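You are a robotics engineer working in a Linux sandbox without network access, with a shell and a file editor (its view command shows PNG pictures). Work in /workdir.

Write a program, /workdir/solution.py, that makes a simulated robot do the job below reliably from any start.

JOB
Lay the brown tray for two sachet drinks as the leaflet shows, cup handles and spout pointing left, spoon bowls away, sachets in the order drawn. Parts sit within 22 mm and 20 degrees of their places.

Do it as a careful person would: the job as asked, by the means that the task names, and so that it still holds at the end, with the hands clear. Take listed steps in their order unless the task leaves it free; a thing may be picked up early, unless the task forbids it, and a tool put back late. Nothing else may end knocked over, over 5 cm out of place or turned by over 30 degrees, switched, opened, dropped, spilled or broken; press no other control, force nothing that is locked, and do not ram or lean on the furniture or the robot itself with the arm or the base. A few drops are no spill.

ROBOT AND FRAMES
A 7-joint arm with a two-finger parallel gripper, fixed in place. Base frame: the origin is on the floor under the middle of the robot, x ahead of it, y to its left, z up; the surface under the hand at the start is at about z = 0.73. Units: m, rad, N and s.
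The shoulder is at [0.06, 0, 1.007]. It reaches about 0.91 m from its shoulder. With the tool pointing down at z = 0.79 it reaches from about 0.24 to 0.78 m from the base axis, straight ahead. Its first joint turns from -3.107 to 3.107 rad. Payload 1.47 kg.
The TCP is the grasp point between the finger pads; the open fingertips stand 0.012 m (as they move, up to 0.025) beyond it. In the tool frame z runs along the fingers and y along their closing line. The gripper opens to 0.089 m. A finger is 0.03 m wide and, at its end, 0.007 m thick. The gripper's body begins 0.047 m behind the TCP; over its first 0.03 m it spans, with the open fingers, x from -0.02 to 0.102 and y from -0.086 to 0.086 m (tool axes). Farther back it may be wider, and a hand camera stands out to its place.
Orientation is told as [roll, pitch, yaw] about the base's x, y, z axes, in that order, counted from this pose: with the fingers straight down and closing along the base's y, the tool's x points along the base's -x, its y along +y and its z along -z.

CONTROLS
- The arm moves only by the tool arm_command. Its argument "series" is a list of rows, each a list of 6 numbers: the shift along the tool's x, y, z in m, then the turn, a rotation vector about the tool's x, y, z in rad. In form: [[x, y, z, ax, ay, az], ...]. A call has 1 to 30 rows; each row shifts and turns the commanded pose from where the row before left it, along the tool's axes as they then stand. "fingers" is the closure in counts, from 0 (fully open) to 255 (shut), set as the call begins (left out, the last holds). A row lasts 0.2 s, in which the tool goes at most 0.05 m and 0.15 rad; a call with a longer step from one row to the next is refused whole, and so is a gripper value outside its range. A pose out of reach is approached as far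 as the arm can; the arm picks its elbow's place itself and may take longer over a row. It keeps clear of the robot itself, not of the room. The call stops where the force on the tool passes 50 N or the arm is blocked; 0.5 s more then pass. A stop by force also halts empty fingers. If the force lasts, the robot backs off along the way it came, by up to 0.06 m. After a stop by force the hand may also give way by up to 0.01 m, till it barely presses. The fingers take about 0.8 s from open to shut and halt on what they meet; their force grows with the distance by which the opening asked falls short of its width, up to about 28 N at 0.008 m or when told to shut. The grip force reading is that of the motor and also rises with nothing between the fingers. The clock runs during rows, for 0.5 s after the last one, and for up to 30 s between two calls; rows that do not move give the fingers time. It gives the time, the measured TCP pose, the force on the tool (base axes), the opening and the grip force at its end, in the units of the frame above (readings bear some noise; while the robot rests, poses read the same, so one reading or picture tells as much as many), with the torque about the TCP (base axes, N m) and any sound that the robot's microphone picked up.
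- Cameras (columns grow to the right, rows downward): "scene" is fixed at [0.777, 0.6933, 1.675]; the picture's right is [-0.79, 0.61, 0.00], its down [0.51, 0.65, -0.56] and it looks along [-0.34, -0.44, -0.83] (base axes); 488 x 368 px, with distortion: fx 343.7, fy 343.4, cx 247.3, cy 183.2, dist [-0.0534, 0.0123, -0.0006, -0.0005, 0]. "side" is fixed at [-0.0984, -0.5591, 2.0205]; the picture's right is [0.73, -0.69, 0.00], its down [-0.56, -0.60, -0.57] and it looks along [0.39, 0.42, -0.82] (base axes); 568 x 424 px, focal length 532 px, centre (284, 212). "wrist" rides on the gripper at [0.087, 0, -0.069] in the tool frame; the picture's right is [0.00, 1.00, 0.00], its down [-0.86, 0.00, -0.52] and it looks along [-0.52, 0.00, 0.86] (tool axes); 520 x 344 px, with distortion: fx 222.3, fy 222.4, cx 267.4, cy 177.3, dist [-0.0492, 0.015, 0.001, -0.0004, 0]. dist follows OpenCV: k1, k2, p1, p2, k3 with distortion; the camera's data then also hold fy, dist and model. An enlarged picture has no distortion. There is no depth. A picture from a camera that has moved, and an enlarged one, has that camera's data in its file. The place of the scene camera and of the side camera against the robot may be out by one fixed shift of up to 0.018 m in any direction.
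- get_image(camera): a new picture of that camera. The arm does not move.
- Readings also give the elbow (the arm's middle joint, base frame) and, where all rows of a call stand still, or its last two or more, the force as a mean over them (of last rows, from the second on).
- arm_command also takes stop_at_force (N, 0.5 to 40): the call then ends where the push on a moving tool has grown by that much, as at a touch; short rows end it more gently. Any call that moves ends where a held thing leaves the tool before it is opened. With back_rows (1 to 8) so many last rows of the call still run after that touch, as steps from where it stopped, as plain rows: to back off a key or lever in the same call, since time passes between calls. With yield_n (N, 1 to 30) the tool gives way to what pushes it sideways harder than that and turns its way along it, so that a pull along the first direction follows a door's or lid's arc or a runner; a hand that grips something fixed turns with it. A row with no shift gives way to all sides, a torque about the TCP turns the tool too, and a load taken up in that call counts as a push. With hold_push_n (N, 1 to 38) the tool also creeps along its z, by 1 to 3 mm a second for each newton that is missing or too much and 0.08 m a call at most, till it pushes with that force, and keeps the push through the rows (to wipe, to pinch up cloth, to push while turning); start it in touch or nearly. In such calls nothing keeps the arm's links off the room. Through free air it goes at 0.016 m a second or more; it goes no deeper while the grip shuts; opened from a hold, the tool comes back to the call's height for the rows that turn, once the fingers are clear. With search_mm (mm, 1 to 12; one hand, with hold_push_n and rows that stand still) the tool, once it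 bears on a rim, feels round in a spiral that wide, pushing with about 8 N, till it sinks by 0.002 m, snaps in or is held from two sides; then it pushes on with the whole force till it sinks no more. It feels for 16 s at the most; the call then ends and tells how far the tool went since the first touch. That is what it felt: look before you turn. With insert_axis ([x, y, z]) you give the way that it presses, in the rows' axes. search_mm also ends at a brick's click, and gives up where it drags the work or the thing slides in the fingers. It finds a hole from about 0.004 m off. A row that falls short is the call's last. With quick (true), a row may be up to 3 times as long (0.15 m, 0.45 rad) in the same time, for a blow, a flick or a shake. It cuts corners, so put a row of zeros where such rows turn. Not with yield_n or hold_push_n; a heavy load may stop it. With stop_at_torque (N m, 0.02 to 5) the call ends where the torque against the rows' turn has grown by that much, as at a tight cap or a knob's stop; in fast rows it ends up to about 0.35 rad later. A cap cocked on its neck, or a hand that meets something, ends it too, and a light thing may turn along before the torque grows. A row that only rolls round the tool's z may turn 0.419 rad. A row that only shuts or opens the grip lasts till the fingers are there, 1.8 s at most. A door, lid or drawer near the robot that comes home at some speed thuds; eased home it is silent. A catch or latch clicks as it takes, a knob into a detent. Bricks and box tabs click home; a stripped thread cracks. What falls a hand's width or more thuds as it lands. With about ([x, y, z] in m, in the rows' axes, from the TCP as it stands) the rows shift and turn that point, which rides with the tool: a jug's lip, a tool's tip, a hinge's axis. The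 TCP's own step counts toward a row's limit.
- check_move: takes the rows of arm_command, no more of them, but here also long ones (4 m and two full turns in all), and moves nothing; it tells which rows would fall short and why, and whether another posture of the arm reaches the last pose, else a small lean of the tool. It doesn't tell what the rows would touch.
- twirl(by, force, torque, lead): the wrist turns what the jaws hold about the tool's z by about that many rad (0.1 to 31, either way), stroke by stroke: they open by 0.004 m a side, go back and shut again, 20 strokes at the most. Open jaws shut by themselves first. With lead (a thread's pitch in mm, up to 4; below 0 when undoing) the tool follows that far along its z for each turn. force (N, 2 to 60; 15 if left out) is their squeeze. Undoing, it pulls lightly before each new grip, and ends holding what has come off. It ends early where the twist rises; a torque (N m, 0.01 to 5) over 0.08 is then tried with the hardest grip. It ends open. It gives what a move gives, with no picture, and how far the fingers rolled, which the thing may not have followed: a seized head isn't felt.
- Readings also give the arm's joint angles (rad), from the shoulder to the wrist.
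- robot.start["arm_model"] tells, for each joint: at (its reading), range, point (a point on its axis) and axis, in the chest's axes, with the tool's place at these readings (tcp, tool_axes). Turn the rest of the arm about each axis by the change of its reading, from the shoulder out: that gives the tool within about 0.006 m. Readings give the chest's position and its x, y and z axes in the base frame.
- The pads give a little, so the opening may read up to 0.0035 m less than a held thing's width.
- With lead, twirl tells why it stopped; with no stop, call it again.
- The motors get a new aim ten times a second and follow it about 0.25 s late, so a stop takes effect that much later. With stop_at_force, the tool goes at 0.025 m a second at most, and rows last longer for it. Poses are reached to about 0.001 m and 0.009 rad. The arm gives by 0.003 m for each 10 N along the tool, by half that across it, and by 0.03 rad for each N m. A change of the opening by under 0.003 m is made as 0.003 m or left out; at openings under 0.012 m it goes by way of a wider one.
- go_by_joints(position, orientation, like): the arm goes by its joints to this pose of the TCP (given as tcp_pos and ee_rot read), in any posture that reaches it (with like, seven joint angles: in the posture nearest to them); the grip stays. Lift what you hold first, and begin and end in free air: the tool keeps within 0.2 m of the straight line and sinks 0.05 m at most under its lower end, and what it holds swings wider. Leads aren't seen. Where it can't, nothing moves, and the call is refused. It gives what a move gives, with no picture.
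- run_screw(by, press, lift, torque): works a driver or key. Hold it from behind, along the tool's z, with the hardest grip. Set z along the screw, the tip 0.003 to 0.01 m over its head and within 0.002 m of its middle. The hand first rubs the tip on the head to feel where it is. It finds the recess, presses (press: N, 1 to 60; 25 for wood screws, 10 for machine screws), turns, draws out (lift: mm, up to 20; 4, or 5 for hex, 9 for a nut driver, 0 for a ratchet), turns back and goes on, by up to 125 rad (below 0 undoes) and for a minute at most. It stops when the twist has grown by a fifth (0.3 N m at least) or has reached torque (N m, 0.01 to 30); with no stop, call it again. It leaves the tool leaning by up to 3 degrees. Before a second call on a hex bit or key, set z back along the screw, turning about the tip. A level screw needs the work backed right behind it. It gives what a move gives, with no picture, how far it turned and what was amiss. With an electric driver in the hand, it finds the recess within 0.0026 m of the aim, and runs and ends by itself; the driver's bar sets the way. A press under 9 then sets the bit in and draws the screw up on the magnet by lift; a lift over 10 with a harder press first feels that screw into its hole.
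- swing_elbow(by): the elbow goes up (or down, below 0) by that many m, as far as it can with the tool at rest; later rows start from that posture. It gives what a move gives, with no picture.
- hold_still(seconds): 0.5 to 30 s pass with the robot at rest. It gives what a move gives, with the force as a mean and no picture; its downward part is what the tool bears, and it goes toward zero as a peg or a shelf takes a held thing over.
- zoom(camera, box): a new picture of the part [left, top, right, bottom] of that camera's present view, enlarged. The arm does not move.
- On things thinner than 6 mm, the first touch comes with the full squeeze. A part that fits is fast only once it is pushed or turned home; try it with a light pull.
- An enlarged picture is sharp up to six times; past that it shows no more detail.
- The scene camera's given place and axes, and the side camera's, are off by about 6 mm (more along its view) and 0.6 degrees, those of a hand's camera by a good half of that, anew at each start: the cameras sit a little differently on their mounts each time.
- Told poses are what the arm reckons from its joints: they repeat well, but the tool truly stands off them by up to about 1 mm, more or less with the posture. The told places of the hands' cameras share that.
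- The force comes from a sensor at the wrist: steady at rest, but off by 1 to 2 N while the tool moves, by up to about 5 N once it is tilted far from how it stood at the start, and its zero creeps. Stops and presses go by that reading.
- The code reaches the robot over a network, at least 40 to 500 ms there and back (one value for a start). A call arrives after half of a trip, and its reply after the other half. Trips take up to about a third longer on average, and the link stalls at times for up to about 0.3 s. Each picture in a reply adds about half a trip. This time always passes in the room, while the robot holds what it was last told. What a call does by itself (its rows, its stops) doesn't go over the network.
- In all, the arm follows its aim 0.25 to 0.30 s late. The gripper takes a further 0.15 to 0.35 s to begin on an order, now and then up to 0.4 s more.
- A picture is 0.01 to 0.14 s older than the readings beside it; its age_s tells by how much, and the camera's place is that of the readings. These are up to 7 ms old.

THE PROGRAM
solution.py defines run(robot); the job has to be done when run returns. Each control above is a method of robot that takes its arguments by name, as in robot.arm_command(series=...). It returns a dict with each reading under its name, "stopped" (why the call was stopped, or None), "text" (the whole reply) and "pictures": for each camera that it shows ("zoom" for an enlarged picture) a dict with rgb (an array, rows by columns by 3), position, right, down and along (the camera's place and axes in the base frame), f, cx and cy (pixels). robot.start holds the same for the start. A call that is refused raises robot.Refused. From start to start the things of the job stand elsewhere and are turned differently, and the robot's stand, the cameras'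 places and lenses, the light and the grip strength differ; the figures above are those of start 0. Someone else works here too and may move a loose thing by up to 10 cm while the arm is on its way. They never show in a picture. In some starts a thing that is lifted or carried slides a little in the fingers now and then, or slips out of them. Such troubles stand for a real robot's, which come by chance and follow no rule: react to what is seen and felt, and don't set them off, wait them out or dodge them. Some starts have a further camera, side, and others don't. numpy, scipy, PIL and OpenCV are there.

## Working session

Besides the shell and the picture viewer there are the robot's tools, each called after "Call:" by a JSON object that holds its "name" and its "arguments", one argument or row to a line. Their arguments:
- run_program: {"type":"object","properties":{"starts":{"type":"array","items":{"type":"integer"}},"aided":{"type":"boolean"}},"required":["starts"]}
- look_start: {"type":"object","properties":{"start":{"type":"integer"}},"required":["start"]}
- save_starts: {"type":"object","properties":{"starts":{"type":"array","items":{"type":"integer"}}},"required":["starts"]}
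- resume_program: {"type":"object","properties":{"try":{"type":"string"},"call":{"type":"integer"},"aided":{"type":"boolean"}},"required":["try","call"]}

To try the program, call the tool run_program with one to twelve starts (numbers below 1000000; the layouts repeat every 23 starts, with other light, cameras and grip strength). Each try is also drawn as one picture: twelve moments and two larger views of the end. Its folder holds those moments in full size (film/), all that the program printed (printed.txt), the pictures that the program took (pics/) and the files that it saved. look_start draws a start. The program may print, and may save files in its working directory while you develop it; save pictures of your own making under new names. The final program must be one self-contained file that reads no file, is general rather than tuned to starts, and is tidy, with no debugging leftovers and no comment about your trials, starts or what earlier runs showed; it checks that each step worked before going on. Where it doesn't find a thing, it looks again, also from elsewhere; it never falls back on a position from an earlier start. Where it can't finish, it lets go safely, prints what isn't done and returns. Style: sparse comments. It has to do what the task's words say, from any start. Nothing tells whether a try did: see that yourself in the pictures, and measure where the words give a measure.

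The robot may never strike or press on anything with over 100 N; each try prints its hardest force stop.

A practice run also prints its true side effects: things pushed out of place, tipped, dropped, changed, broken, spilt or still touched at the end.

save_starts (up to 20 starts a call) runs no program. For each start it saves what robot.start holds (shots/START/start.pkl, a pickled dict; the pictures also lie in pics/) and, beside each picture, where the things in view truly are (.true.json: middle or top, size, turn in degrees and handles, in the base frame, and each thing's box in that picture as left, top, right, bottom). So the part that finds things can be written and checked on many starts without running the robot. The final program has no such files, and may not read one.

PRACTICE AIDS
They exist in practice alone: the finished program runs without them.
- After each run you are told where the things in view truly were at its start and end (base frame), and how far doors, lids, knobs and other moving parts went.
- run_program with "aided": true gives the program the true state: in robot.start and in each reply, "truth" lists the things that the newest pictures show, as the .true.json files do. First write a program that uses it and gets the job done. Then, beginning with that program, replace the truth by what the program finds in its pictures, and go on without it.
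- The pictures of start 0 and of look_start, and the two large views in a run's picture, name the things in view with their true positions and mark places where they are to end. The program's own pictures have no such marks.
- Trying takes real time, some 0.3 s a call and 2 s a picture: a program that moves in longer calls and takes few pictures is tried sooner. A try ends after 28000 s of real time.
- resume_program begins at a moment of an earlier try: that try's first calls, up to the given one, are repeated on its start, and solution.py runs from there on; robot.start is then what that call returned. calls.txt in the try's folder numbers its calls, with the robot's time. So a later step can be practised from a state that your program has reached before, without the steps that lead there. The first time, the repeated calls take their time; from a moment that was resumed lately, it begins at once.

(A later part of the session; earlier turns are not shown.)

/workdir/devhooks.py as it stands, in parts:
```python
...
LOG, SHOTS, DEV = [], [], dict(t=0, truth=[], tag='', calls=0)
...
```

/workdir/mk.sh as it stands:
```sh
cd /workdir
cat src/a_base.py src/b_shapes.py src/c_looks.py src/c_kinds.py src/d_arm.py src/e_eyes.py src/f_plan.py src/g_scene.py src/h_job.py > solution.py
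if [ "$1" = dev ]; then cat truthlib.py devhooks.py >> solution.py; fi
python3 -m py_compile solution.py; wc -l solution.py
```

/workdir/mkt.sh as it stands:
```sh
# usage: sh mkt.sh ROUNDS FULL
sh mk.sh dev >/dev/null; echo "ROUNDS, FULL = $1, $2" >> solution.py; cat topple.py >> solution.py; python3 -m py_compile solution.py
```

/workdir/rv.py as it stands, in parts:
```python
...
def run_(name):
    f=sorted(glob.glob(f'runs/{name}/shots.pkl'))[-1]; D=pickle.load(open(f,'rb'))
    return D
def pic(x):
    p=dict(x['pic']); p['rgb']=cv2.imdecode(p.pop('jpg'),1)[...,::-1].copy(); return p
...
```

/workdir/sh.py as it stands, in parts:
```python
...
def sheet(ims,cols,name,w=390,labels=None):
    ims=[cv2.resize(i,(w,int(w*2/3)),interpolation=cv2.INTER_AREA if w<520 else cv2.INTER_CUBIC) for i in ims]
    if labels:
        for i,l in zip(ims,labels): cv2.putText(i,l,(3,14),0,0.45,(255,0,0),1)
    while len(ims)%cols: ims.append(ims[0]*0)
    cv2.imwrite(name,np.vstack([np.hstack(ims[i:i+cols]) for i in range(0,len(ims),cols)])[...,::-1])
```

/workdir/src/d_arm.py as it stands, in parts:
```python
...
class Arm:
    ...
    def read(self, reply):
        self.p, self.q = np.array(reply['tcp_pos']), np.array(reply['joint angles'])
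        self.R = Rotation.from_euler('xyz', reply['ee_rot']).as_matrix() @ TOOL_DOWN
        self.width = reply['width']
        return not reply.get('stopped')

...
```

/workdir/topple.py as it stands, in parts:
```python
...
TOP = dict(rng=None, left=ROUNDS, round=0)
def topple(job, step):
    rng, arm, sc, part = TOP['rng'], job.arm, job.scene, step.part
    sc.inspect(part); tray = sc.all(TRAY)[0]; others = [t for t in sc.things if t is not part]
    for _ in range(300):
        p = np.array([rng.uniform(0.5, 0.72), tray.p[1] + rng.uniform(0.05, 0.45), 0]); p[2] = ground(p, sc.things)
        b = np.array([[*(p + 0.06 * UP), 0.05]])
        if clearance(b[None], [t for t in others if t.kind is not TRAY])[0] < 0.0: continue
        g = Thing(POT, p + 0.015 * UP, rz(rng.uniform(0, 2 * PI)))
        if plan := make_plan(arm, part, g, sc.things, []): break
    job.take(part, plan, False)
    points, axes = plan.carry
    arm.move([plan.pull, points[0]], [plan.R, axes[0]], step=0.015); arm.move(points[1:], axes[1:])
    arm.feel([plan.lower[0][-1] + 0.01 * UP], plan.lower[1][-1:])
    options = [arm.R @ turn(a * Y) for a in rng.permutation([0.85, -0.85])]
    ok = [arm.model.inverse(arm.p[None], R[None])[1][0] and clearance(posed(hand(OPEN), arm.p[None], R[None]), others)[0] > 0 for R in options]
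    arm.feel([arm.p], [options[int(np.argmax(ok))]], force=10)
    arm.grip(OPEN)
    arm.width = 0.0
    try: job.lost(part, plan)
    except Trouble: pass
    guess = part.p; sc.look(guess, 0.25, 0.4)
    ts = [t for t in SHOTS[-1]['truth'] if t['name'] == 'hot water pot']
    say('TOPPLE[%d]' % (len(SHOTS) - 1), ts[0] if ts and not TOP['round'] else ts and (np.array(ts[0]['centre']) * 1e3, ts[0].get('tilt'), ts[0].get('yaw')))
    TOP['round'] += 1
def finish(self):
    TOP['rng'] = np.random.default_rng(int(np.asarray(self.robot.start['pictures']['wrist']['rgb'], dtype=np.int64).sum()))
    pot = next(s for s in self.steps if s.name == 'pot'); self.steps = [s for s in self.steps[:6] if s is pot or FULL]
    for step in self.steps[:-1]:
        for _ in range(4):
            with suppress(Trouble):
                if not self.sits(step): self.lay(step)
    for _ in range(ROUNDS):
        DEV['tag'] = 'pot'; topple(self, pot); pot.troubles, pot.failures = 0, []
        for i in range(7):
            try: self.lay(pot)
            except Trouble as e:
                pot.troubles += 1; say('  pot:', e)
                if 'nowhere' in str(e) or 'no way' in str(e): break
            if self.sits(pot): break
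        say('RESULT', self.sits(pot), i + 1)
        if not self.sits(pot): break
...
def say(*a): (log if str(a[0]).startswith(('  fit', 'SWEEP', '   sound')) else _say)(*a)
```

```bash
cd /workdir && python3 - <<'E'
s=open('topple.py').read()
s=s.replace("DEV['tag'] = 'pot'; topple(self, pot);","""DEV['tag'] = 'pot'
        for _ in range(3):
            with suppress(Trouble): topple(self, pot); break
        pot.troubles, pot.failures = 0, []
        say('-');""").replace("        say('-'); pot.troubles, pot.failures = 0, []\n","")
s=s.replace("say('TOPPLE[%d]' % (len(SHOTS) - 1), ts[0] if ts and not TOP['round'] else ts and","say('TOPPLE[%d]' % (len(SHOTS) - 1), ts and")
s=s.replace("rng.uniform(0.5, 0.72), tray.p[1] + rng.uniform(0.05, 0.45)","rng.uniform(0.55, 0.72), tray.p[1] + rng.uniform(0.15, 0.45)")
open('topple.py','w').write(s)
E
sed -n '/^def finish/,/^Job.finish/p' topple.py; sh mkt.sh 4 True
```

```text
def finish(self):
    TOP['rng'] = np.random.default_rng(int(np.asarray(self.robot.start['pictures']['wrist']['rgb'], dtype=np.int64).sum()))
    pot = next(s for s in self.steps if s.name == 'pot'); self.steps = [s for s in self.steps[:6] if s is pot or FULL]
    for step in self.steps[:-1]:
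        for _ in range(4):
            with suppress(Trouble):
                if not self.sits(step): self.lay(step)
    for _ in range(ROUNDS):
        DEV['tag'] = 'pot'
        for _ in range(3):
            with suppress(Trouble): topple(self, pot); break
        pot.troubles, pot.failures = 0, []
        for i in range(7):
            try: self.lay(pot)
            except Trouble as e:
                pot.troubles += 1; say('  pot:', e)
                if 'nowhere' in str(e) or 'no way' in str(e): break
            if self.sits(pot): break
        say('RESULT', self.sits(pot), i + 1)
        if not self.sits(pot): break
Job.finish = finish
```

Call:
{"name": "run_program", "arguments": {
  "starts": [807,305,802,808],
  "aided": true
}}

```text
start 807: the program ran to its end; ended at 1057 s after 538 calls; force stops 0; side effects: none; picture: runs/056_start807/film.png
truly, at the start (base frame, m): serving tray middle [0.42, 0.09, 0.74], turned -90.0 degrees; saucer middle [0.301, 0.438, 0.739], turned -87.0 degrees; cup middle [0.508, 0.396, 0.76], turned 2.0 degrees; spoon middle [0.455, 0.515, 0.809], turned -156.0 degrees; saucer middle [0.281, -0.259, 0.739], turned -90.0 degrees; cup middle [0.466, -0.239, 0.76], turned 20.0 degrees; spoon middle [0.457, 0.536, 0.809], turned 142.0 degrees; sachet rack middle [0.441, -0.397, 0.746], turned 147.0 degrees; orange sachet middle [0.646, -0.225, 0.775], turned -90.0 degrees; lemon sachet middle [0.582, -0.225, 0.775], turned -90.0 degrees; berry sachet middle [0.614, -0.225, 0.775], turned -90.0 degrees; hot water pot middle [0.646, 0.481, 0.776], turned -88.0 degrees; pot lid middle [0.401, 0.649, 0.743], turned 45.0 degrees; sugar bowl middle [0.559, -0.397, 0.757], turned -178.0 degrees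; sugar lid middle [0.301, -0.396, 0.743], turned -174.0 degrees; spoon pot middle [0.47, 0.525, 0.78], turned -90.0 degrees
truly, at the end (base frame, m): serving tray middle [0.42, 0.09, 0.74], turned -90.0 degrees; saucer middle [0.357, 0.223, 0.744], turned 154.0 degrees; cup middle [0.503, 0.39, 0.76], turned 0.0 degrees; spoon middle [0.375, -0.088, 0.742], turned 0.0 degrees; saucer middle [0.357, 0.016, 0.744], turned 43.0 degrees; cup middle [0.466, -0.239, 0.76], turned 20.0 degrees; spoon middle [0.373, 0.122, 0.742], turned 0.0 degrees; sachet rack middle [0.441, -0.397, 0.746], turned 147.0 degrees; orange sachet middle [0.646, -0.225, 0.775], turned -90.0 degrees; lemon sachet middle [0.582, -0.225, 0.775], turned -90.0 degrees; berry sachet middle [0.614, -0.225, 0.775], turned -90.0 degrees; hot water pot middle [0.503, 0.034, 0.781], turned -85.0 degrees; pot lid middle [0.401, 0.649, 0.743], turned 45.0 degrees; sugar bowl middle [0.515, -0.084, 0.762], turned -144.0 degrees; sugar lid middle [0.301, -0.396, 0.743], turned -174.0 degrees; leaflet middle [0.716, 0.08, 0.863], turned -99.0 degrees
truly, parts that move: light switch rocker turns from -7 (shut) to 7 (open) degrees: 7 at the start, 7 to 7 on the way, 7 at the end
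TOPPLE[112] (array([627., 485., 765.]), 90, -90.0)
   stop pot [-253.2  319.1   31.6] yaw -124 tilt 90 False
   end pot [-36.8 -24.7   0. ] yaw -25 tilt 0 False
RESULT True 3
TOPPLE[136] (array([614., 392., 765.]), 91, -74.0)
RESULT True 1
TOPPLE[149] (array([623., 384., 765.]), 90, -83.0)
RESULT True 1
TOPPLE[160] (array([655., 376., 765.]), 90, -75.0)
RESULT True 1
The tray is laid.
t 1057 calls 538 pics 169 cpu 203 real 739

start 305: the program ran to its end; ended at 839 s after 372 calls; force stops 0; side effects: none; picture: runs/056_start305/film.png
truly, at the start (base frame, m): serving tray middle [0.42, 0.09, 0.74], turned -90.0 degrees; saucer middle [0.311, 0.425, 0.739], turned -95.0 degrees; cup middle [0.479, 0.395, 0.76], turned -25.0 degrees; spoon middle [0.489, 0.516, 0.809], turned -157.0 degrees; saucer middle [0.304, -0.235, 0.739], turned -99.0 degrees; cup middle [0.479, -0.214, 0.76], turned 25.0 degrees; spoon middle [0.492, 0.537, 0.809], turned 140.0 degrees; sachet rack middle [0.456, -0.369, 0.746], turned 14.0 degrees; orange sachet middle [0.646, -0.225, 0.775], turned -90.0 degrees; lemon sachet middle [0.582, -0.225, 0.775], turned -90.0 degrees; berry sachet middle [0.614, -0.225, 0.775], turned -90.0 degrees; hot water pot middle [0.696, 0.487, 0.776], turned -141.0 degrees; pot lid middle [0.309, 0.569, 0.744], turned -130.0 degrees; sugar bowl middle [0.688, -0.329, 0.757], turned 142.0 degrees; sugar lid middle [0.293, -0.415, 0.743], turned 128.0 degrees; spoon pot middle [0.505, 0.526, 0.78], turned -92.0 degrees
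truly, at the end (base frame, m): serving tray middle [0.42, 0.09, 0.74], turned -90.0 degrees; saucer middle [0.358, 0.237, 0.744], turned 101.0 degrees; cup middle [0.479, 0.395, 0.76], turned -25.0 degrees; spoon middle [0.381, -0.078, 0.742], turned -5.0 degrees; saucer middle [0.363, 0.022, 0.744], turned -53.0 degrees; cup middle [0.479, -0.214, 0.76], turned 25.0 degrees; spoon middle [0.375, 0.131, 0.742], turned 0.0 degrees; sachet rack middle [0.456, -0.369, 0.746], turned 14.0 degrees; orange sachet middle [0.646, -0.225, 0.775], turned -90.0 degrees; lemon sachet middle [0.582, -0.225, 0.775], turned -90.0 degrees; berry sachet middle [0.614, -0.225, 0.775], turned -90.0 degrees; hot water pot middle [0.705, 0.347, 0.766], turned -155.0 degrees; pot lid middle [0.309, 0.569, 0.744], turned -130.0 degrees; sugar bowl middle [0.517, -0.075, 0.762], turned 158.0 degrees; sugar lid middle [0.293, -0.415, 0.743], turned 128.0 degrees
truly, parts that move: light switch rocker turns from -7 (shut) to 7 (open) degrees: 7 at the start, 7 to 7 on the way, 7 at the end
TOPPLE[96] (array([705., 347., 766.]), 89, -155.0)
  pot: the pot is nowhere to be seen
RESULT False 1
The tray is laid.
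t 839 calls 372 pics 147 cpu 342 real 767

start 802: the program ran to its end; ended at 1284 s after 549 calls; force stops 0; side effects: none; picture: runs/056_start802/film.png
truly, at the start (base frame, m): serving tray middle [0.42, 0.04, 0.74], turned -90.0 degrees; saucer middle [0.302, 0.365, 0.739], turned -86.0 degrees; cup middle [0.487, 0.35, 0.76], turned -21.0 degrees; spoon middle [0.487, 0.493, 0.809], turned -168.0 degrees; saucer middle [0.281, -0.329, 0.739], turned -170.0 degrees; cup middle [0.453, -0.266, 0.76], turned 12.0 degrees; spoon middle [0.492, 0.513, 0.809], turned 130.0 degrees; sachet rack middle [0.531, -0.426, 0.746], turned -111.0 degrees; orange sachet middle [0.646, -0.275, 0.775], turned -90.0 degrees; lemon sachet middle [0.582, -0.275, 0.775], turned -90.0 degrees; berry sachet middle [0.614, -0.275, 0.775], turned -90.0 degrees; hot water pot middle [0.665, 0.379, 0.776], turned -66.0 degrees; pot lid middle [0.345, 0.514, 0.744], turned -76.0 degrees; sugar bowl middle [0.65, -0.429, 0.757], turned -173.0 degrees; sugar lid middle [0.366, -0.48, 0.743], turned 59.0 degrees; spoon pot middle [0.503, 0.5, 0.78], turned -102.0 degrees
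truly, at the end (base frame, m): serving tray middle [0.42, 0.04, 0.74], turned -90.0 degrees; saucer middle [0.358, 0.177, 0.744], turned 169.0 degrees; cup middle [0.485, 0.346, 0.76], turned -30.0 degrees; spoon middle [0.378, -0.135, 0.742], turned -1.0 degrees; saucer middle [0.36, -0.032, 0.744], turned -169.0 degrees; cup middle [0.453, -0.266, 0.76], turned 12.0 degrees; spoon middle [0.376, 0.072, 0.742], turned 1.0 degrees; sachet rack middle [0.531, -0.426, 0.746], turned -111.0 degrees; orange sachet middle [0.646, -0.275, 0.775], turned -90.0 degrees; lemon sachet middle [0.582, -0.275, 0.775], turned -90.0 degrees; berry sachet middle [0.614, -0.275, 0.775], turned -90.0 degrees; hot water pot middle [0.506, -0.011, 0.781], turned -90.0 degrees; pot lid middle [0.345, 0.514, 0.744], turned -76.0 degrees; sugar bowl middle [0.517, -0.131, 0.762], turned -158.0 degrees; sugar lid middle [0.366, -0.48, 0.743], turned 59.0 degrees; leaflet middle [0.739, 0.008, 0.863], turned -101.0 degrees
TOPPLE[94] (array([581., 269., 781.]), 60, -53.0)
RESULT True 1
TOPPLE[141] (array([661., 494., 765.]), 90, -101.0)
   stop pot [-257.   297.1   31.9] yaw -128 tilt 89 False
RESULT True 2
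TOPPLE[158] (array([671., 485., 776.]), 0, 14.0)
RESULT True 1
TOPPLE[170] (array([586., 331., 765.]), 90, -75.0)
   stop pot [-257.3  297.9   31.9] yaw -129 tilt 89 False
RESULT True 2
The tray is laid.
t 1284 calls 549 pics 185 cpu 424 real 1000

start 808: the program ran to its end; ended at 1115 s after 528 calls; force stops 0; side effects: none; picture: runs/056_start808/film.png
truly, at the start (base frame, m): serving tray middle [0.47, -0.01, 0.74], turned -90.0 degrees; saucer middle [0.351, 0.325, 0.739], turned -96.0 degrees; cup middle [0.529, 0.295, 0.76], turned -25.0 degrees; spoon middle [0.537, 0.426, 0.809], turned -178.0 degrees; saucer middle [0.342, -0.399, 0.739], turned 107.0 degrees; cup middle [0.529, -0.314, 0.76], turned 25.0 degrees; spoon middle [0.546, 0.445, 0.809], turned 120.0 degrees; sachet rack middle [0.817, -0.324, 0.746], turned 76.0 degrees; orange sachet middle [0.696, -0.325, 0.775], turned -90.0 degrees; lemon sachet middle [0.632, -0.325, 0.775], turned -90.0 degrees; berry sachet middle [0.664, -0.325, 0.775], turned -90.0 degrees; hot water pot middle [0.756, 0.365, 0.776], turned -30.0 degrees; pot lid middle [0.327, 0.491, 0.744], turned -109.0 degrees; sugar bowl middle [0.556, -0.504, 0.757], turned -61.0 degrees; sugar lid middle [0.426, -0.567, 0.743], turned 137.0 degrees
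truly, at the end (base frame, m): serving tray middle [0.47, -0.01, 0.74], turned -90.0 degrees; saucer middle [0.383, 0.154, 0.748], turned -176.0 degrees; cup middle [0.546, 0.319, 0.76], turned -18.0 degrees; spoon middle [0.427, -0.184, 0.742], turned -1.0 degrees; saucer middle [0.405, -0.077, 0.744], turned -167.0 degrees; cup middle [0.529, -0.314, 0.76], turned 25.0 degrees; spoon middle [0.424, 0.023, 0.742], turned 1.0 degrees; sachet rack middle [0.817, -0.324, 0.746], turned 76.0 degrees; orange sachet middle [0.696, -0.325, 0.775], turned -90.0 degrees; lemon sachet middle [0.632, -0.325, 0.775], turned -90.0 degrees; berry sachet middle [0.664, -0.325, 0.775], turned -90.0 degrees; hot water pot middle [0.558, -0.058, 0.781], turned -91.0 degrees; pot lid middle [0.327, 0.491, 0.744], turned -109.0 degrees; sugar bowl middle [0.564, -0.182, 0.762], turned -41.0 degrees; sugar lid middle [0.426, -0.567, 0.743], turned 137.0 degrees; leaflet middle [0.809, -0.009, 0.863], turned -88.0 degrees
truly, parts that move: light switch rocker turns from -7 (shut) to 7 (open) degrees: 7 at the start, 7 to 7 on the way, 7 at the end
TOPPLE[111] (array([686., 464., 776.]), 0, 90.0)
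RESULT True 1
TOPPLE[123] (array([791., 363., 765.]), 90, 28.0)
   stop pot [-144.6  443.1   31.3] yaw 43 tilt 89 False
RESULT True 2
TOPPLE[140] (array([558., -61., 781.]), 0, -87.0)
RESULT True 1
TOPPLE[156] (array([520., 155., 770.]), 90, -90.0)
   end pot [-28.4  -6.8   0. ] yaw -6 tilt 0 False
RESULT True 2
The tray is laid.
t 1115 calls 528 pics 172 cpu 250 real 828
```

```bash
cd /workdir && for s in 305 807 808; do echo == $s; sed -n '/TOPPLE/,$p' runs/056_start$s/log.txt | grep -v -E "no plan|tray|LAY" | cut -c1-180 | head -64; done; cat > vv.py <<'E'
exec(open('rv.py').read())
D=run_(sys.argv[1]); ims=[]
for i in map(int,sys.argv[2:]): ims.append(pic(D['shots'][i])['rgb'])
sheet(ims,3,'v_a.png',420)
E
python3 vv.py 056_start305 96 99 100 101 102
```

```text
== 305
 455 #271 TOPPLE[96] (array([705., 347., 766.]), 89, -155.0)
 464 #279   fit[100] pot 0.42 at [692.3 391.7 765.5] moved [ 30.2 -27.   35.5] yaw 25 tilt 89 err [ 2.6  1.1 -1.1] truetilt 89 yaw -155.0 cpu 11.7
 480 #283   fit[102] pot 0.28 at [690.9 390.3 765.2] moved [-1.3 -1.4 -0.3] yaw 26 tilt 90 err [ 2.3  0.1 -2.5] truetilt 89 yaw -155.0 cpu 11.5
 495 #287   fit[104] pot 0.39 at [694.7 391.5 763.6] moved [ 32.6 -27.2  33.6] yaw 23 tilt 88 err [ 3.7  0.5 -2.3] truetilt 89 yaw -155.0 cpu 13.0
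 511 #291   fit[106] pot 0.27 at [690.8 390.7 765.3] moved [-3.8 -0.8  1.7] yaw 26 tilt 90 err [ 2.1  0.5 -2.3] truetilt 89 yaw -155.0 cpu 12.3
 511 #291 SWEEP 0.1 pot
 569 #305   fit[113] pot 0.19 at [ 652.4 -219.   716.4] moved [ 39.9 -47.8   3.5] yaw -89 tilt 85 err [ -98.5 -560.4  -48.5] truetilt 89 yaw -155.0 cpu 14.0
 587 #309   fit[115] pot 0.25 at [ 636.8 -265.   793. ] moved [-15.6 -46.   76.6] yaw 10 tilt 131 err [ -71.7 -578.1   -4.2] truetilt 89 yaw -155.0 cpu 11.8
 602 #313   fit[117] pot 0.22 at [ 624.3 -168.4  727.3] moved [-12.5  96.6 -65.7] yaw -9 tilt 99 err [ -85.9 -560.3  -48.4] truetilt 89 yaw -155.0 cpu 12.1
 620 #318   fit[119] pot 0.17 at [800.5 100.9 867.7] moved [-78.3 -71.  129.6] yaw -117 tilt 107 err [ 135.7 -264.1   87.8] truetilt 89 yaw -155.0 cpu 13.5
 638 #322   fit[121] pot 0.21 at [ 587.9 -184.7  734.7] moved [ -5.7  88.9 -31.8] yaw -168 tilt 67 err [ -94.1 -568.5  -15.5] truetilt 89 yaw -155.0 cpu 13.0
 654 #326   fit[123] pot 0.20 at [ 623.7 -165.4  749.3] moved [35.9 19.3 14.6] yaw -22 tilt 119 err [ -84.9 -551.4  -41.2] truetilt 89 yaw -155.0 cpu 12.2
 670 #330   fit[125] pot 0.21 at [ 624.3 -166.4  749.3] moved [ 0.6 -1.   0. ] yaw -20 tilt 119 err [ -83.1 -552.5  -41.2] truetilt 89 yaw -155.0 cpu 12.7
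 670 #330 SWEEP -0.1 pot
 730 #344   fit[132] pot 0.19 at [ 603.6 -172.9  735.2] moved [ 17.8 114.1 -50.5] yaw -167 tilt 97 err [ -90.4 -564.1  -38.7] truetilt 89 yaw -155.0 cpu 11.5
 746 #348   fit[134] pot 0.20 at [ 625.  -165.2  738.8] moved [21.4  7.7  3.6] yaw -16 tilt 110 err [ -83.8 -554.4  -45.6] truetilt 89 yaw -155.0 cpu 12.2
 762 #352   fit[136] pot 0.25 at [ 626.7 -165.9  738.8] moved [ 1.6 -0.7  0. ] yaw -17 tilt 110 err [ -82.7 -555.   -45.6] truetilt 89 yaw -155.0 cpu 12.0
 777 #356   fit[138] pot 0.19 at [678.1 -86.7 748.7] moved [63.5 85.7 29.6] yaw -75 tilt 86 err [  16.1 -417.1  -15.1] truetilt 89 yaw -155.0 cpu 11.5
 792 #360   fit[140] pot 0.20 at [650.2  -3.  776.8] moved [-27.9  83.7  28.1] yaw 143 tilt 100 err [ -36.9 -309.    -0.7] truetilt 89 yaw -155.0 cpu 11.0
 806 #364   fit[142] pot 0.17 at [793.8 -61.  762. ] moved [143.6 -58.  -14.8] yaw 146 tilt 70 err [  72.4 -448.9   10.1] truetilt 89 yaw -155.0 cpu 11.5
 823 #368   fit[144] pot 0.19 at [181.   17.6 726.2] moved [  7.1  66.2 -10.6] yaw 36 tilt 108 err [-550.  -294.3  -54.8] truetilt 89 yaw -155.0 cpu 11.5
 839 #372   fit[146] pot 0.21 at [161.   10.7 728.6] moved [-20.   -6.9   2.3] yaw 31 tilt 84 err [-574.1 -301.3  -35.9] truetilt 89 yaw -155.0 cpu 11.7
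 839 #372   pot: the pot is nowhere to be seen
 839 #372 RESULT False 1
 839 #372 t 839 calls 372 pics 147 cpu 342 real 767
== 807
 564 #327 TOPPLE[112] (array([627., 485., 765.]), 90, -90.0)
 572 #335   fit[116] pot 0.52 at [670.8 490.4 766.7] moved [-40.3  26.6  36.7] yaw 90 tilt 90 err [-2.2  1.6 -0.2] truetilt 90 yaw -90.0 cpu 11.4
 586 #339   fit[118] pot 0.49 at [670.2 489.4 764.9] moved [-0.6 -1.1 -1.8] yaw 90 tilt 90 err [-2.8  0.9 -2.2] truetilt 90 yaw -90.0 cpu 12.1
 586 #339    plan[10] tilt 0 open 89 cost 0.0 skew 0.0 h 0.86 cpu 0.2
 586 #339    plan[12] tilt 51 open 89 cost 1.1 skew 0.0 h 0.87 cpu 0.7
 586 #339    plan[14] tilt 41 open 89 cost 1.1 skew 0.0 h 0.86 cpu 0.7
 586 #339    plan[15] tilt 16 open 89 cost 1.4 skew 0.0 h 0.89 cpu 2.3
 617 #343    shut 73.7
 632 #348    set [ 0.1  0.3 -0.3] w 73.7
 638 #354   fit[120] pot 0.65 at [254.1 361.9 766.6] moved [-0.8 -0.1  1.6] yaw -34 tilt 90 err [-1.1  1.  -0.6] truetilt 91 yaw 146.0 cpu 12.0
 638 #354    stop pot [-253.2  319.1   31.6] yaw -124 tilt 90 False
 658 #362   fit[124] pot 0.64 at [254.9 361.7 766.1] moved [ 0.8 -0.2 -0.4] yaw -34 tilt 89 err [-1.   1.2 -0.3] truetilt 91 yaw 146.0 cpu 12.2
 658 #362    plan[16] tilt 41 open 89 cost 1.1 skew 0.0 h 0.86 cpu 1.2
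 686 #366    shut 69.6
 700 #371       stopped stopped in row 3: the force on the tool changed by as much as was asked; the commanded pos w 68.4
 702 #372    set [ 0.6  0.2 11. ] w 68.4
 710 #378   fit[126] pot 0.50 at [470.5  18.  735. ] moved [-36.8 -24.7   0. ] yaw 65 tilt 0 err [-0.3  0.1  0. ] truetilt 0 yaw -116.0 cpu 0.2
 710 #378    end pot [-36.8 -24.7   0. ] yaw -25 tilt 0 False
 718 #386   fit[130] pot 0.47 at [470.4  18.5 735. ] moved [-0.1  0.5  0. ] yaw 64 tilt 0 err [-0.4  0.6  0. ] truetilt 0 yaw -116.0 cpu 0.3
 718 #386    plan[17] tilt 0 open 89 cost 0.0 skew 0.0 h 0.87 cpu 0.3
 728 #391    shut 70.8
 739 #396    set [-0.2 -0.1  0.9] w 70.8
 745 #402   fit[133] pot 0.58 at [506.2  42.9 735. ] moved [-1.1  0.1  0. ] yaw 89 tilt 0 err [-0.8 -0.4  0. ] truetilt 0 yaw -91.0 cpu 0.3
 745 #402    end pot [-1.1  0.1  0. ] yaw -0 tilt 0 True
 745 #402 RESULT True 3
 748 #406   fit[135] pot 0.57 at [506.2  42.7 735. ] moved [-0.  -0.2  0. ] yaw 90 tilt 0 err [-0.9 -0.6  0. ] truetilt 0 yaw -91.0 cpu 0.3
 748 #406    plan[18] tilt 0 open 89 cost 0.0 skew 0.0 h 0.87 cpu 0.3
 758 #410    shut 70.8
 771 #415    set [0.3 0.1 9.2] w 70.8
 772 #416    set [0.3 0.1 9.2] w 0.0
 776 #419 TOPPLE[136] (array([614., 392., 765.]), 91, -74.0)
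 784 #427   fit[140] pot 0.43 at [655.  407.7 768.3] moved [-30.5   3.5  38.3] yaw 106 tilt 92 err [-2.4  0.2 -0.1] truetilt 91 yaw -74.0 cpu 12.1
 800 #431   fit[142] pot 0.41 at [654.8 408.1 770. ] moved [-30.7   3.9  40. ] yaw 106 tilt 91 err [-2.5  0.2  2.6] truetilt 91 yaw -74.0 cpu 11.6
 817 #435   fit[144] pot 0.52 at [655.7 403.9 765.2] moved [ 0.9 -4.2 -4.9] yaw 103 tilt 91 err [-2.4 -1.7 -3. ] truetilt 91 yaw -74.0 cpu 12.8
 817 #435    plan[19] tilt 32 open 89 cost 1.1 skew 0.0 h 0.86 cpu 1.1
 843 #439    shut 69.1
 853 #443       stopped stopped in row 4: the force on the tool changed by as much as was asked; the commanded pos w 69.1
 854 #444    set [ 0.3 -0.2  8.7] w 69.1
 862 #450   fit[146] pot 0.59 at [504.9  37.1 735. ] moved [-2.4 -5.6  0. ] yaw 98 tilt 0 err [-0.5 -0.2  0. ] truetilt 0 yaw -82.0 cpu 0.4
 862 #450    end pot [-2.4 -5.6  0. ] yaw 8 tilt 0 True
 862 #450 RESULT True 1
 866 #454   fit[148] pot 0.57 at [504.4  36.9 735. ] moved [-0.5 -0.3  0. ] yaw 98 tilt 0 err [-1.  -0.4  0. ] truetilt 0 yaw -82.0 cpu 0.3
 866 #454    plan[20] tilt 12 open 89 cost 0.2 skew 0.0 h 0.87 cpu 0.3
 875 #458    shut 70.1
 887 #463    set [-0.7 -1.   9.9] w 70.1
 888 #464    set [-0.8 -1.1  9.8] w 0.0
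 893 #467 TOPPLE[149] (array([623., 384., 765.]), 90, -83.0)
 901 #475   fit[153] pot 0.50 at [667.1 392.  771.5] moved [-28.3 -50.2  41.5] yaw 95 tilt 90 err [-1.4  0.3  4.1] truetilt 90 yaw -83.0 cpu 11.4
 916 #479   fit[155] pot 0.54 at [665.5 392.9 766. ] moved [-1.6  0.9 -5.5] yaw 96 tilt 90 err [-2.9  0.3 -1. ] truetilt 90 yaw -83.0 cpu 11.8
 916 #479    plan[21] tilt 39 open 89 cost 1.1 skew 0.0 h 0.86 cpu 0.6
 940 #483    shut 68.9
 950 #487       stopped stopped in row 4: the force on the tool changed by as much as was asked; the commanded pos w 68.9
 952 #488    set [-0.   0.8  3. ] w 68.9
 959 #494   fit[157] pot 0.58 at [505.2  43.4 735. ] moved [-2.1  0.6  0. ] yaw 93 tilt 0 err [-0.6  0.1  0. ] truetilt 0 yaw -87.0 cpu 0.2
 959 #494    end pot [-2.1  0.6  0. ] yaw 3 tilt 0 True
 959 #494 RESULT True 1
 962 #498   fit[159] pot 0.56 at [504.9  42.9 735. ] moved [-0.3 -0.5  0. ] yaw 93 tilt 0 err [-0.9 -0.4  0. ] truetilt 0 yaw -87.0 cpu 0.3
 962 #498    plan[22] tilt 12 open 89 cost 0.2 skew 0.0 h 0.87 cpu 0.3
 973 #502    shut 69.6
 984 #507    set [ 0.1 -0.2 10.7] w 69.6
 986 #508    set [-0.   0.8 10.3] w 0.0
 991 #511 TOPPLE[160] (array([655., 376., 765.]), 90, -75.0)
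1000 #519   fit[164] pot 0.45 at [694.6 391.6 764.3] moved [-46.3  13.   34.3] yaw 104 tilt 88 err [-3.8 -0.2 -1.3] truetilt 90 yaw -75.0 cpu 10.6
1015 #523   fit[166] pot 0.52 at [694.5 392.1 767.1] moved [-0.1  0.5  2.8] yaw 105 tilt 89 err [-3.9  0.5  0.8] truetilt 90 yaw -75.0 cpu 11.3
== 808
 567 #316 TOPPLE[111] (array([686., 464., 776.]), 0, 90.0)
 577 #324   fit[115] pot 0.43 at [685.9 459.1 730. ] moved [-6.8  0.4  0. ] yaw -89 tilt 0 err [-0.1 -0.6  0. ] truetilt 0 yaw 90.0 cpu 11.4
 594 #328   fit[117] pot 0.50 at [686.1 459.  730. ] moved [ 0.2 -0.1  0. ] yaw -90 tilt 0 err [ 0.  -0.7  0. ] truetilt 0 yaw 90.0 cpu 11.6
 594 #328    plan[10] tilt 22 open 89 cost 0.4 skew 0.0 h 0.86 cpu 0.1
 615 #333    shut 69.1
 632 #339    set [-0.5  0.4  2.1] w 69.1
 640 #346   fit[120] pot 0.60 at [556.7 -54.3 735. ] moved [-0.7  0.5  0. ] yaw 89 tilt 0 err [-0.3 -0.6  0. ] truetilt 0 yaw -91.0 cpu 0.4
 640 #346    end pot [-0.7  0.5  0. ] yaw -1 tilt 0 True
 640 #346 RESULT True 1
 644 #350   fit[122] pot 0.48 at [556.5 -54.  735. ] moved [-0.2  0.2  0. ] yaw 88 tilt 0 err [-0.6 -0.3  0. ] truetilt 0 yaw -91.0 cpu 0.3
 644 #350    plan[11] tilt 12 open 89 cost 0.2 skew 0.0 h 0.87 cpu 0.3
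 656 #354    shut 69.1
 672 #360    set [ 0.6 -0.1 10.8] w 69.1
 674 #361    set [ 0.6 -0.1 10.8] w 0.0
 678 #365 TOPPLE[123] (array([791., 363., 765.]), 90, 28.0)
 688 #373   fit[127] pot 0.45 at [768.1 399.7 764.5] moved [92.9  1.9 34.5] yaw -152 tilt 90 err [ 2.1 -2.1 -2.5] truetilt 90 yaw 28.0 cpu 13.1
 706 #377   fit[129] pot 0.61 at [769.3 401.1 764.8] moved [1.2 1.4 0.3] yaw -154 tilt 90 err [ 1.6 -1.7 -2.4] truetilt 90 yaw 28.0 cpu 12.7
 706 #377    plan[13] tilt 0 open 89 cost 0.0 skew 0.0 h 0.86 cpu 0.3
 706 #377    plan[15] tilt 41 open 89 cost 1.1 skew 0.0 h 0.86 cpu 1.1
 706 #377    plan[17] tilt 41 open 89 cost 1.1 skew 0.0 h 0.86 cpu 1.0
 706 #377    plan[19] tilt 0 open 89 cost 0.0 skew 0.0 h 0.86 cpu 0.2
 706 #377    plan[21] tilt 62 open 89 cost 0.7 skew 0.0 h 0.85 cpu 0.9
 706 #377    plan[23] tilt 62 open 89 cost 0.7 skew 0.0 h 0.93 cpu 2.0
 706 #377    plan[24] tilt 33 open 89 cost 0.7 skew 0.0 h 0.89 cpu 0.7
 740 #381    shut 73.6
 757 #386    set [0.3 0.2 1. ] w 72.7
 765 #392   fit[131] pot 0.51 at [412.9 388.3 766.3] moved [ 0.8 -0.8  1.3] yaw 132 tilt 89 err [-1.2 -1.9  0. ] truetilt 90 yaw -46.0 cpu 12.2
 765 #392    stop pot [-144.6  443.1   31.3] yaw 43 tilt 89 False
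 787 #400   fit[135] pot 0.50 at [412.8 388.6 766.9] moved [-0.   0.3  0.6] yaw 132 tilt 89 err [-1.3 -1.5  0.7] truetilt 90 yaw -46.0 cpu 12.3
 787 #400    plan[25] tilt 63 open 89 cost 0.7 skew 0.0 h 0.87 cpu 1.3
 816 #405    shut 70.0
 829 #410    set [ 0.2 -0.2  0.1] w 70.0
 838 #416   fit[137] pot 0.49 at [556.3 -56.9 735. ] moved [-1.1 -2.1  0. ] yaw 90 tilt 0 err [-0.7 -0.2  0. ] truetilt 0 yaw -89.0 cpu 0.3
 838 #416    end pot [-1.1 -2.1  0. ] yaw -0 tilt 0 True
 838 #416 RESULT True 2
 842 #420   fit[139] pot 0.48 at [556.4 -56.9 735. ] moved [0. 0. 0.] yaw 90 tilt 0 err [-0.6 -0.2  0. ] truetilt 0 yaw -89.0 cpu 0.3
 842 #420    plan[26] tilt 0 open 89 cost 0.0 skew 0.0 h 0.87 cpu 0.4
 853 #424    shut 69.7
 854 #425       stopped stopped in row 4: the held thing left the tool; the commanded pose is now the measured one w 59.6
 866 #429    set [ 0.1 -0.2 10.6] w 0.0
 867 #430    set [ 0.1 -0.2 10.6] w 0.0
 873 #434 TOPPLE[140] (array([558., -61., 781.]), 0, -87.0)
 882 #442   fit[144] pot 0.14 at [730.1 149.6 738.6] moved [ 71.9 -91.7   8.6] yaw -100 tilt 98 err [216.4 201.3 -51.6] truetilt 0 yaw -87.0 cpu 12.3
 899 #446   fit[146] pot 0.15 at [762.9 256.7 811.3] moved [104.7  15.3  81.3] yaw -176 tilt 82 err [213.3 272.6  35.7] truetilt 0 yaw -87.0 cpu 12.5
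 899 #446 SWEEP 0.1 pot
 958 #460   fit[153] pot 0.48 at [557.8 -56.9 735. ] moved [-0.3  0.7  0. ] yaw 92 tilt 0 err [ 0.  -0.2  0. ] truetilt 0 yaw -87.0 cpu 10.6
 958 #460    stop pot [ 0.4 -2.1  0. ] yaw 2 tilt 0 True
 958 #460 RESULT True 1
 972 #464   fit[155] pot 0.49 at [557.8 -56.7 735. ] moved [-0.1  0.2  0. ] yaw 92 tilt 0 err [-0.1 -0.   0. ] truetilt 0 yaw -87.0 cpu 11.2
 972 #464    plan[27] tilt 0 open 89 cost 0.0 skew 0.0 h 0.87 cpu 0.3
 993 #468    shut 70.4
1005 #473    set [ 0.7 -0.4 10.8] w 70.4
1006 #474    set [ 0.7 -0.4 10.8] w 0.0
1010 #477 TOPPLE[156] (array([520., 155., 770.]), 90, -90.0)
1019 #485   fit[160] pot 0.41 at [564.5 157.3 769.7] moved [-63.1  -5.3  39.7] yaw 88 tilt 88 err [-1.6 -0.8 -0.7] truetilt 90 yaw -90.0 cpu 11.5
1033 #489   fit[162] pot 0.54 at [564.2 155.8 771.4] moved [-0.2 -1.5  1.6] yaw 88 tilt 90 err [-1.9 -1.2 -1.2] truetilt 90 yaw -90.0 cpu 11.3
1033 #489    plan[28] tilt 49 open 89 cost 1.1 skew 0.0 h 0.87 cpu 1.0
1060 #493    shut 69.1
1070 #497       stopped stopped in row 4: the force on the tool changed by as much as was asked; the commanded pos w 68.0
1072 #498    set [0.4 0.1 8.3] w 68.0
1079 #504   fit[164] pot 0.44 at [529.1 -61.6 735. ] moved [-28.4  -6.8   0. ] yaw 84 tilt 0 err [0.7 0.1 0. ] truetilt 0 yaw -97.0 cpu 0.3
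1079 #504    end pot [-28.4  -6.8   0. ] yaw -6 tilt 0 False
1087 #512   fit[168] pot 0.55 at [528.8 -62.3 735. ] moved [-0.3 -0.8  0. ] yaw 84 tilt 0 err [ 0.3 -0.6  0. ] truetilt 0 yaw -97.0 cpu 0.2
1087 #512    plan[29] tilt 0 open 89 cost 0.0 skew 0.0 h 0.87 cpu 0.3
```

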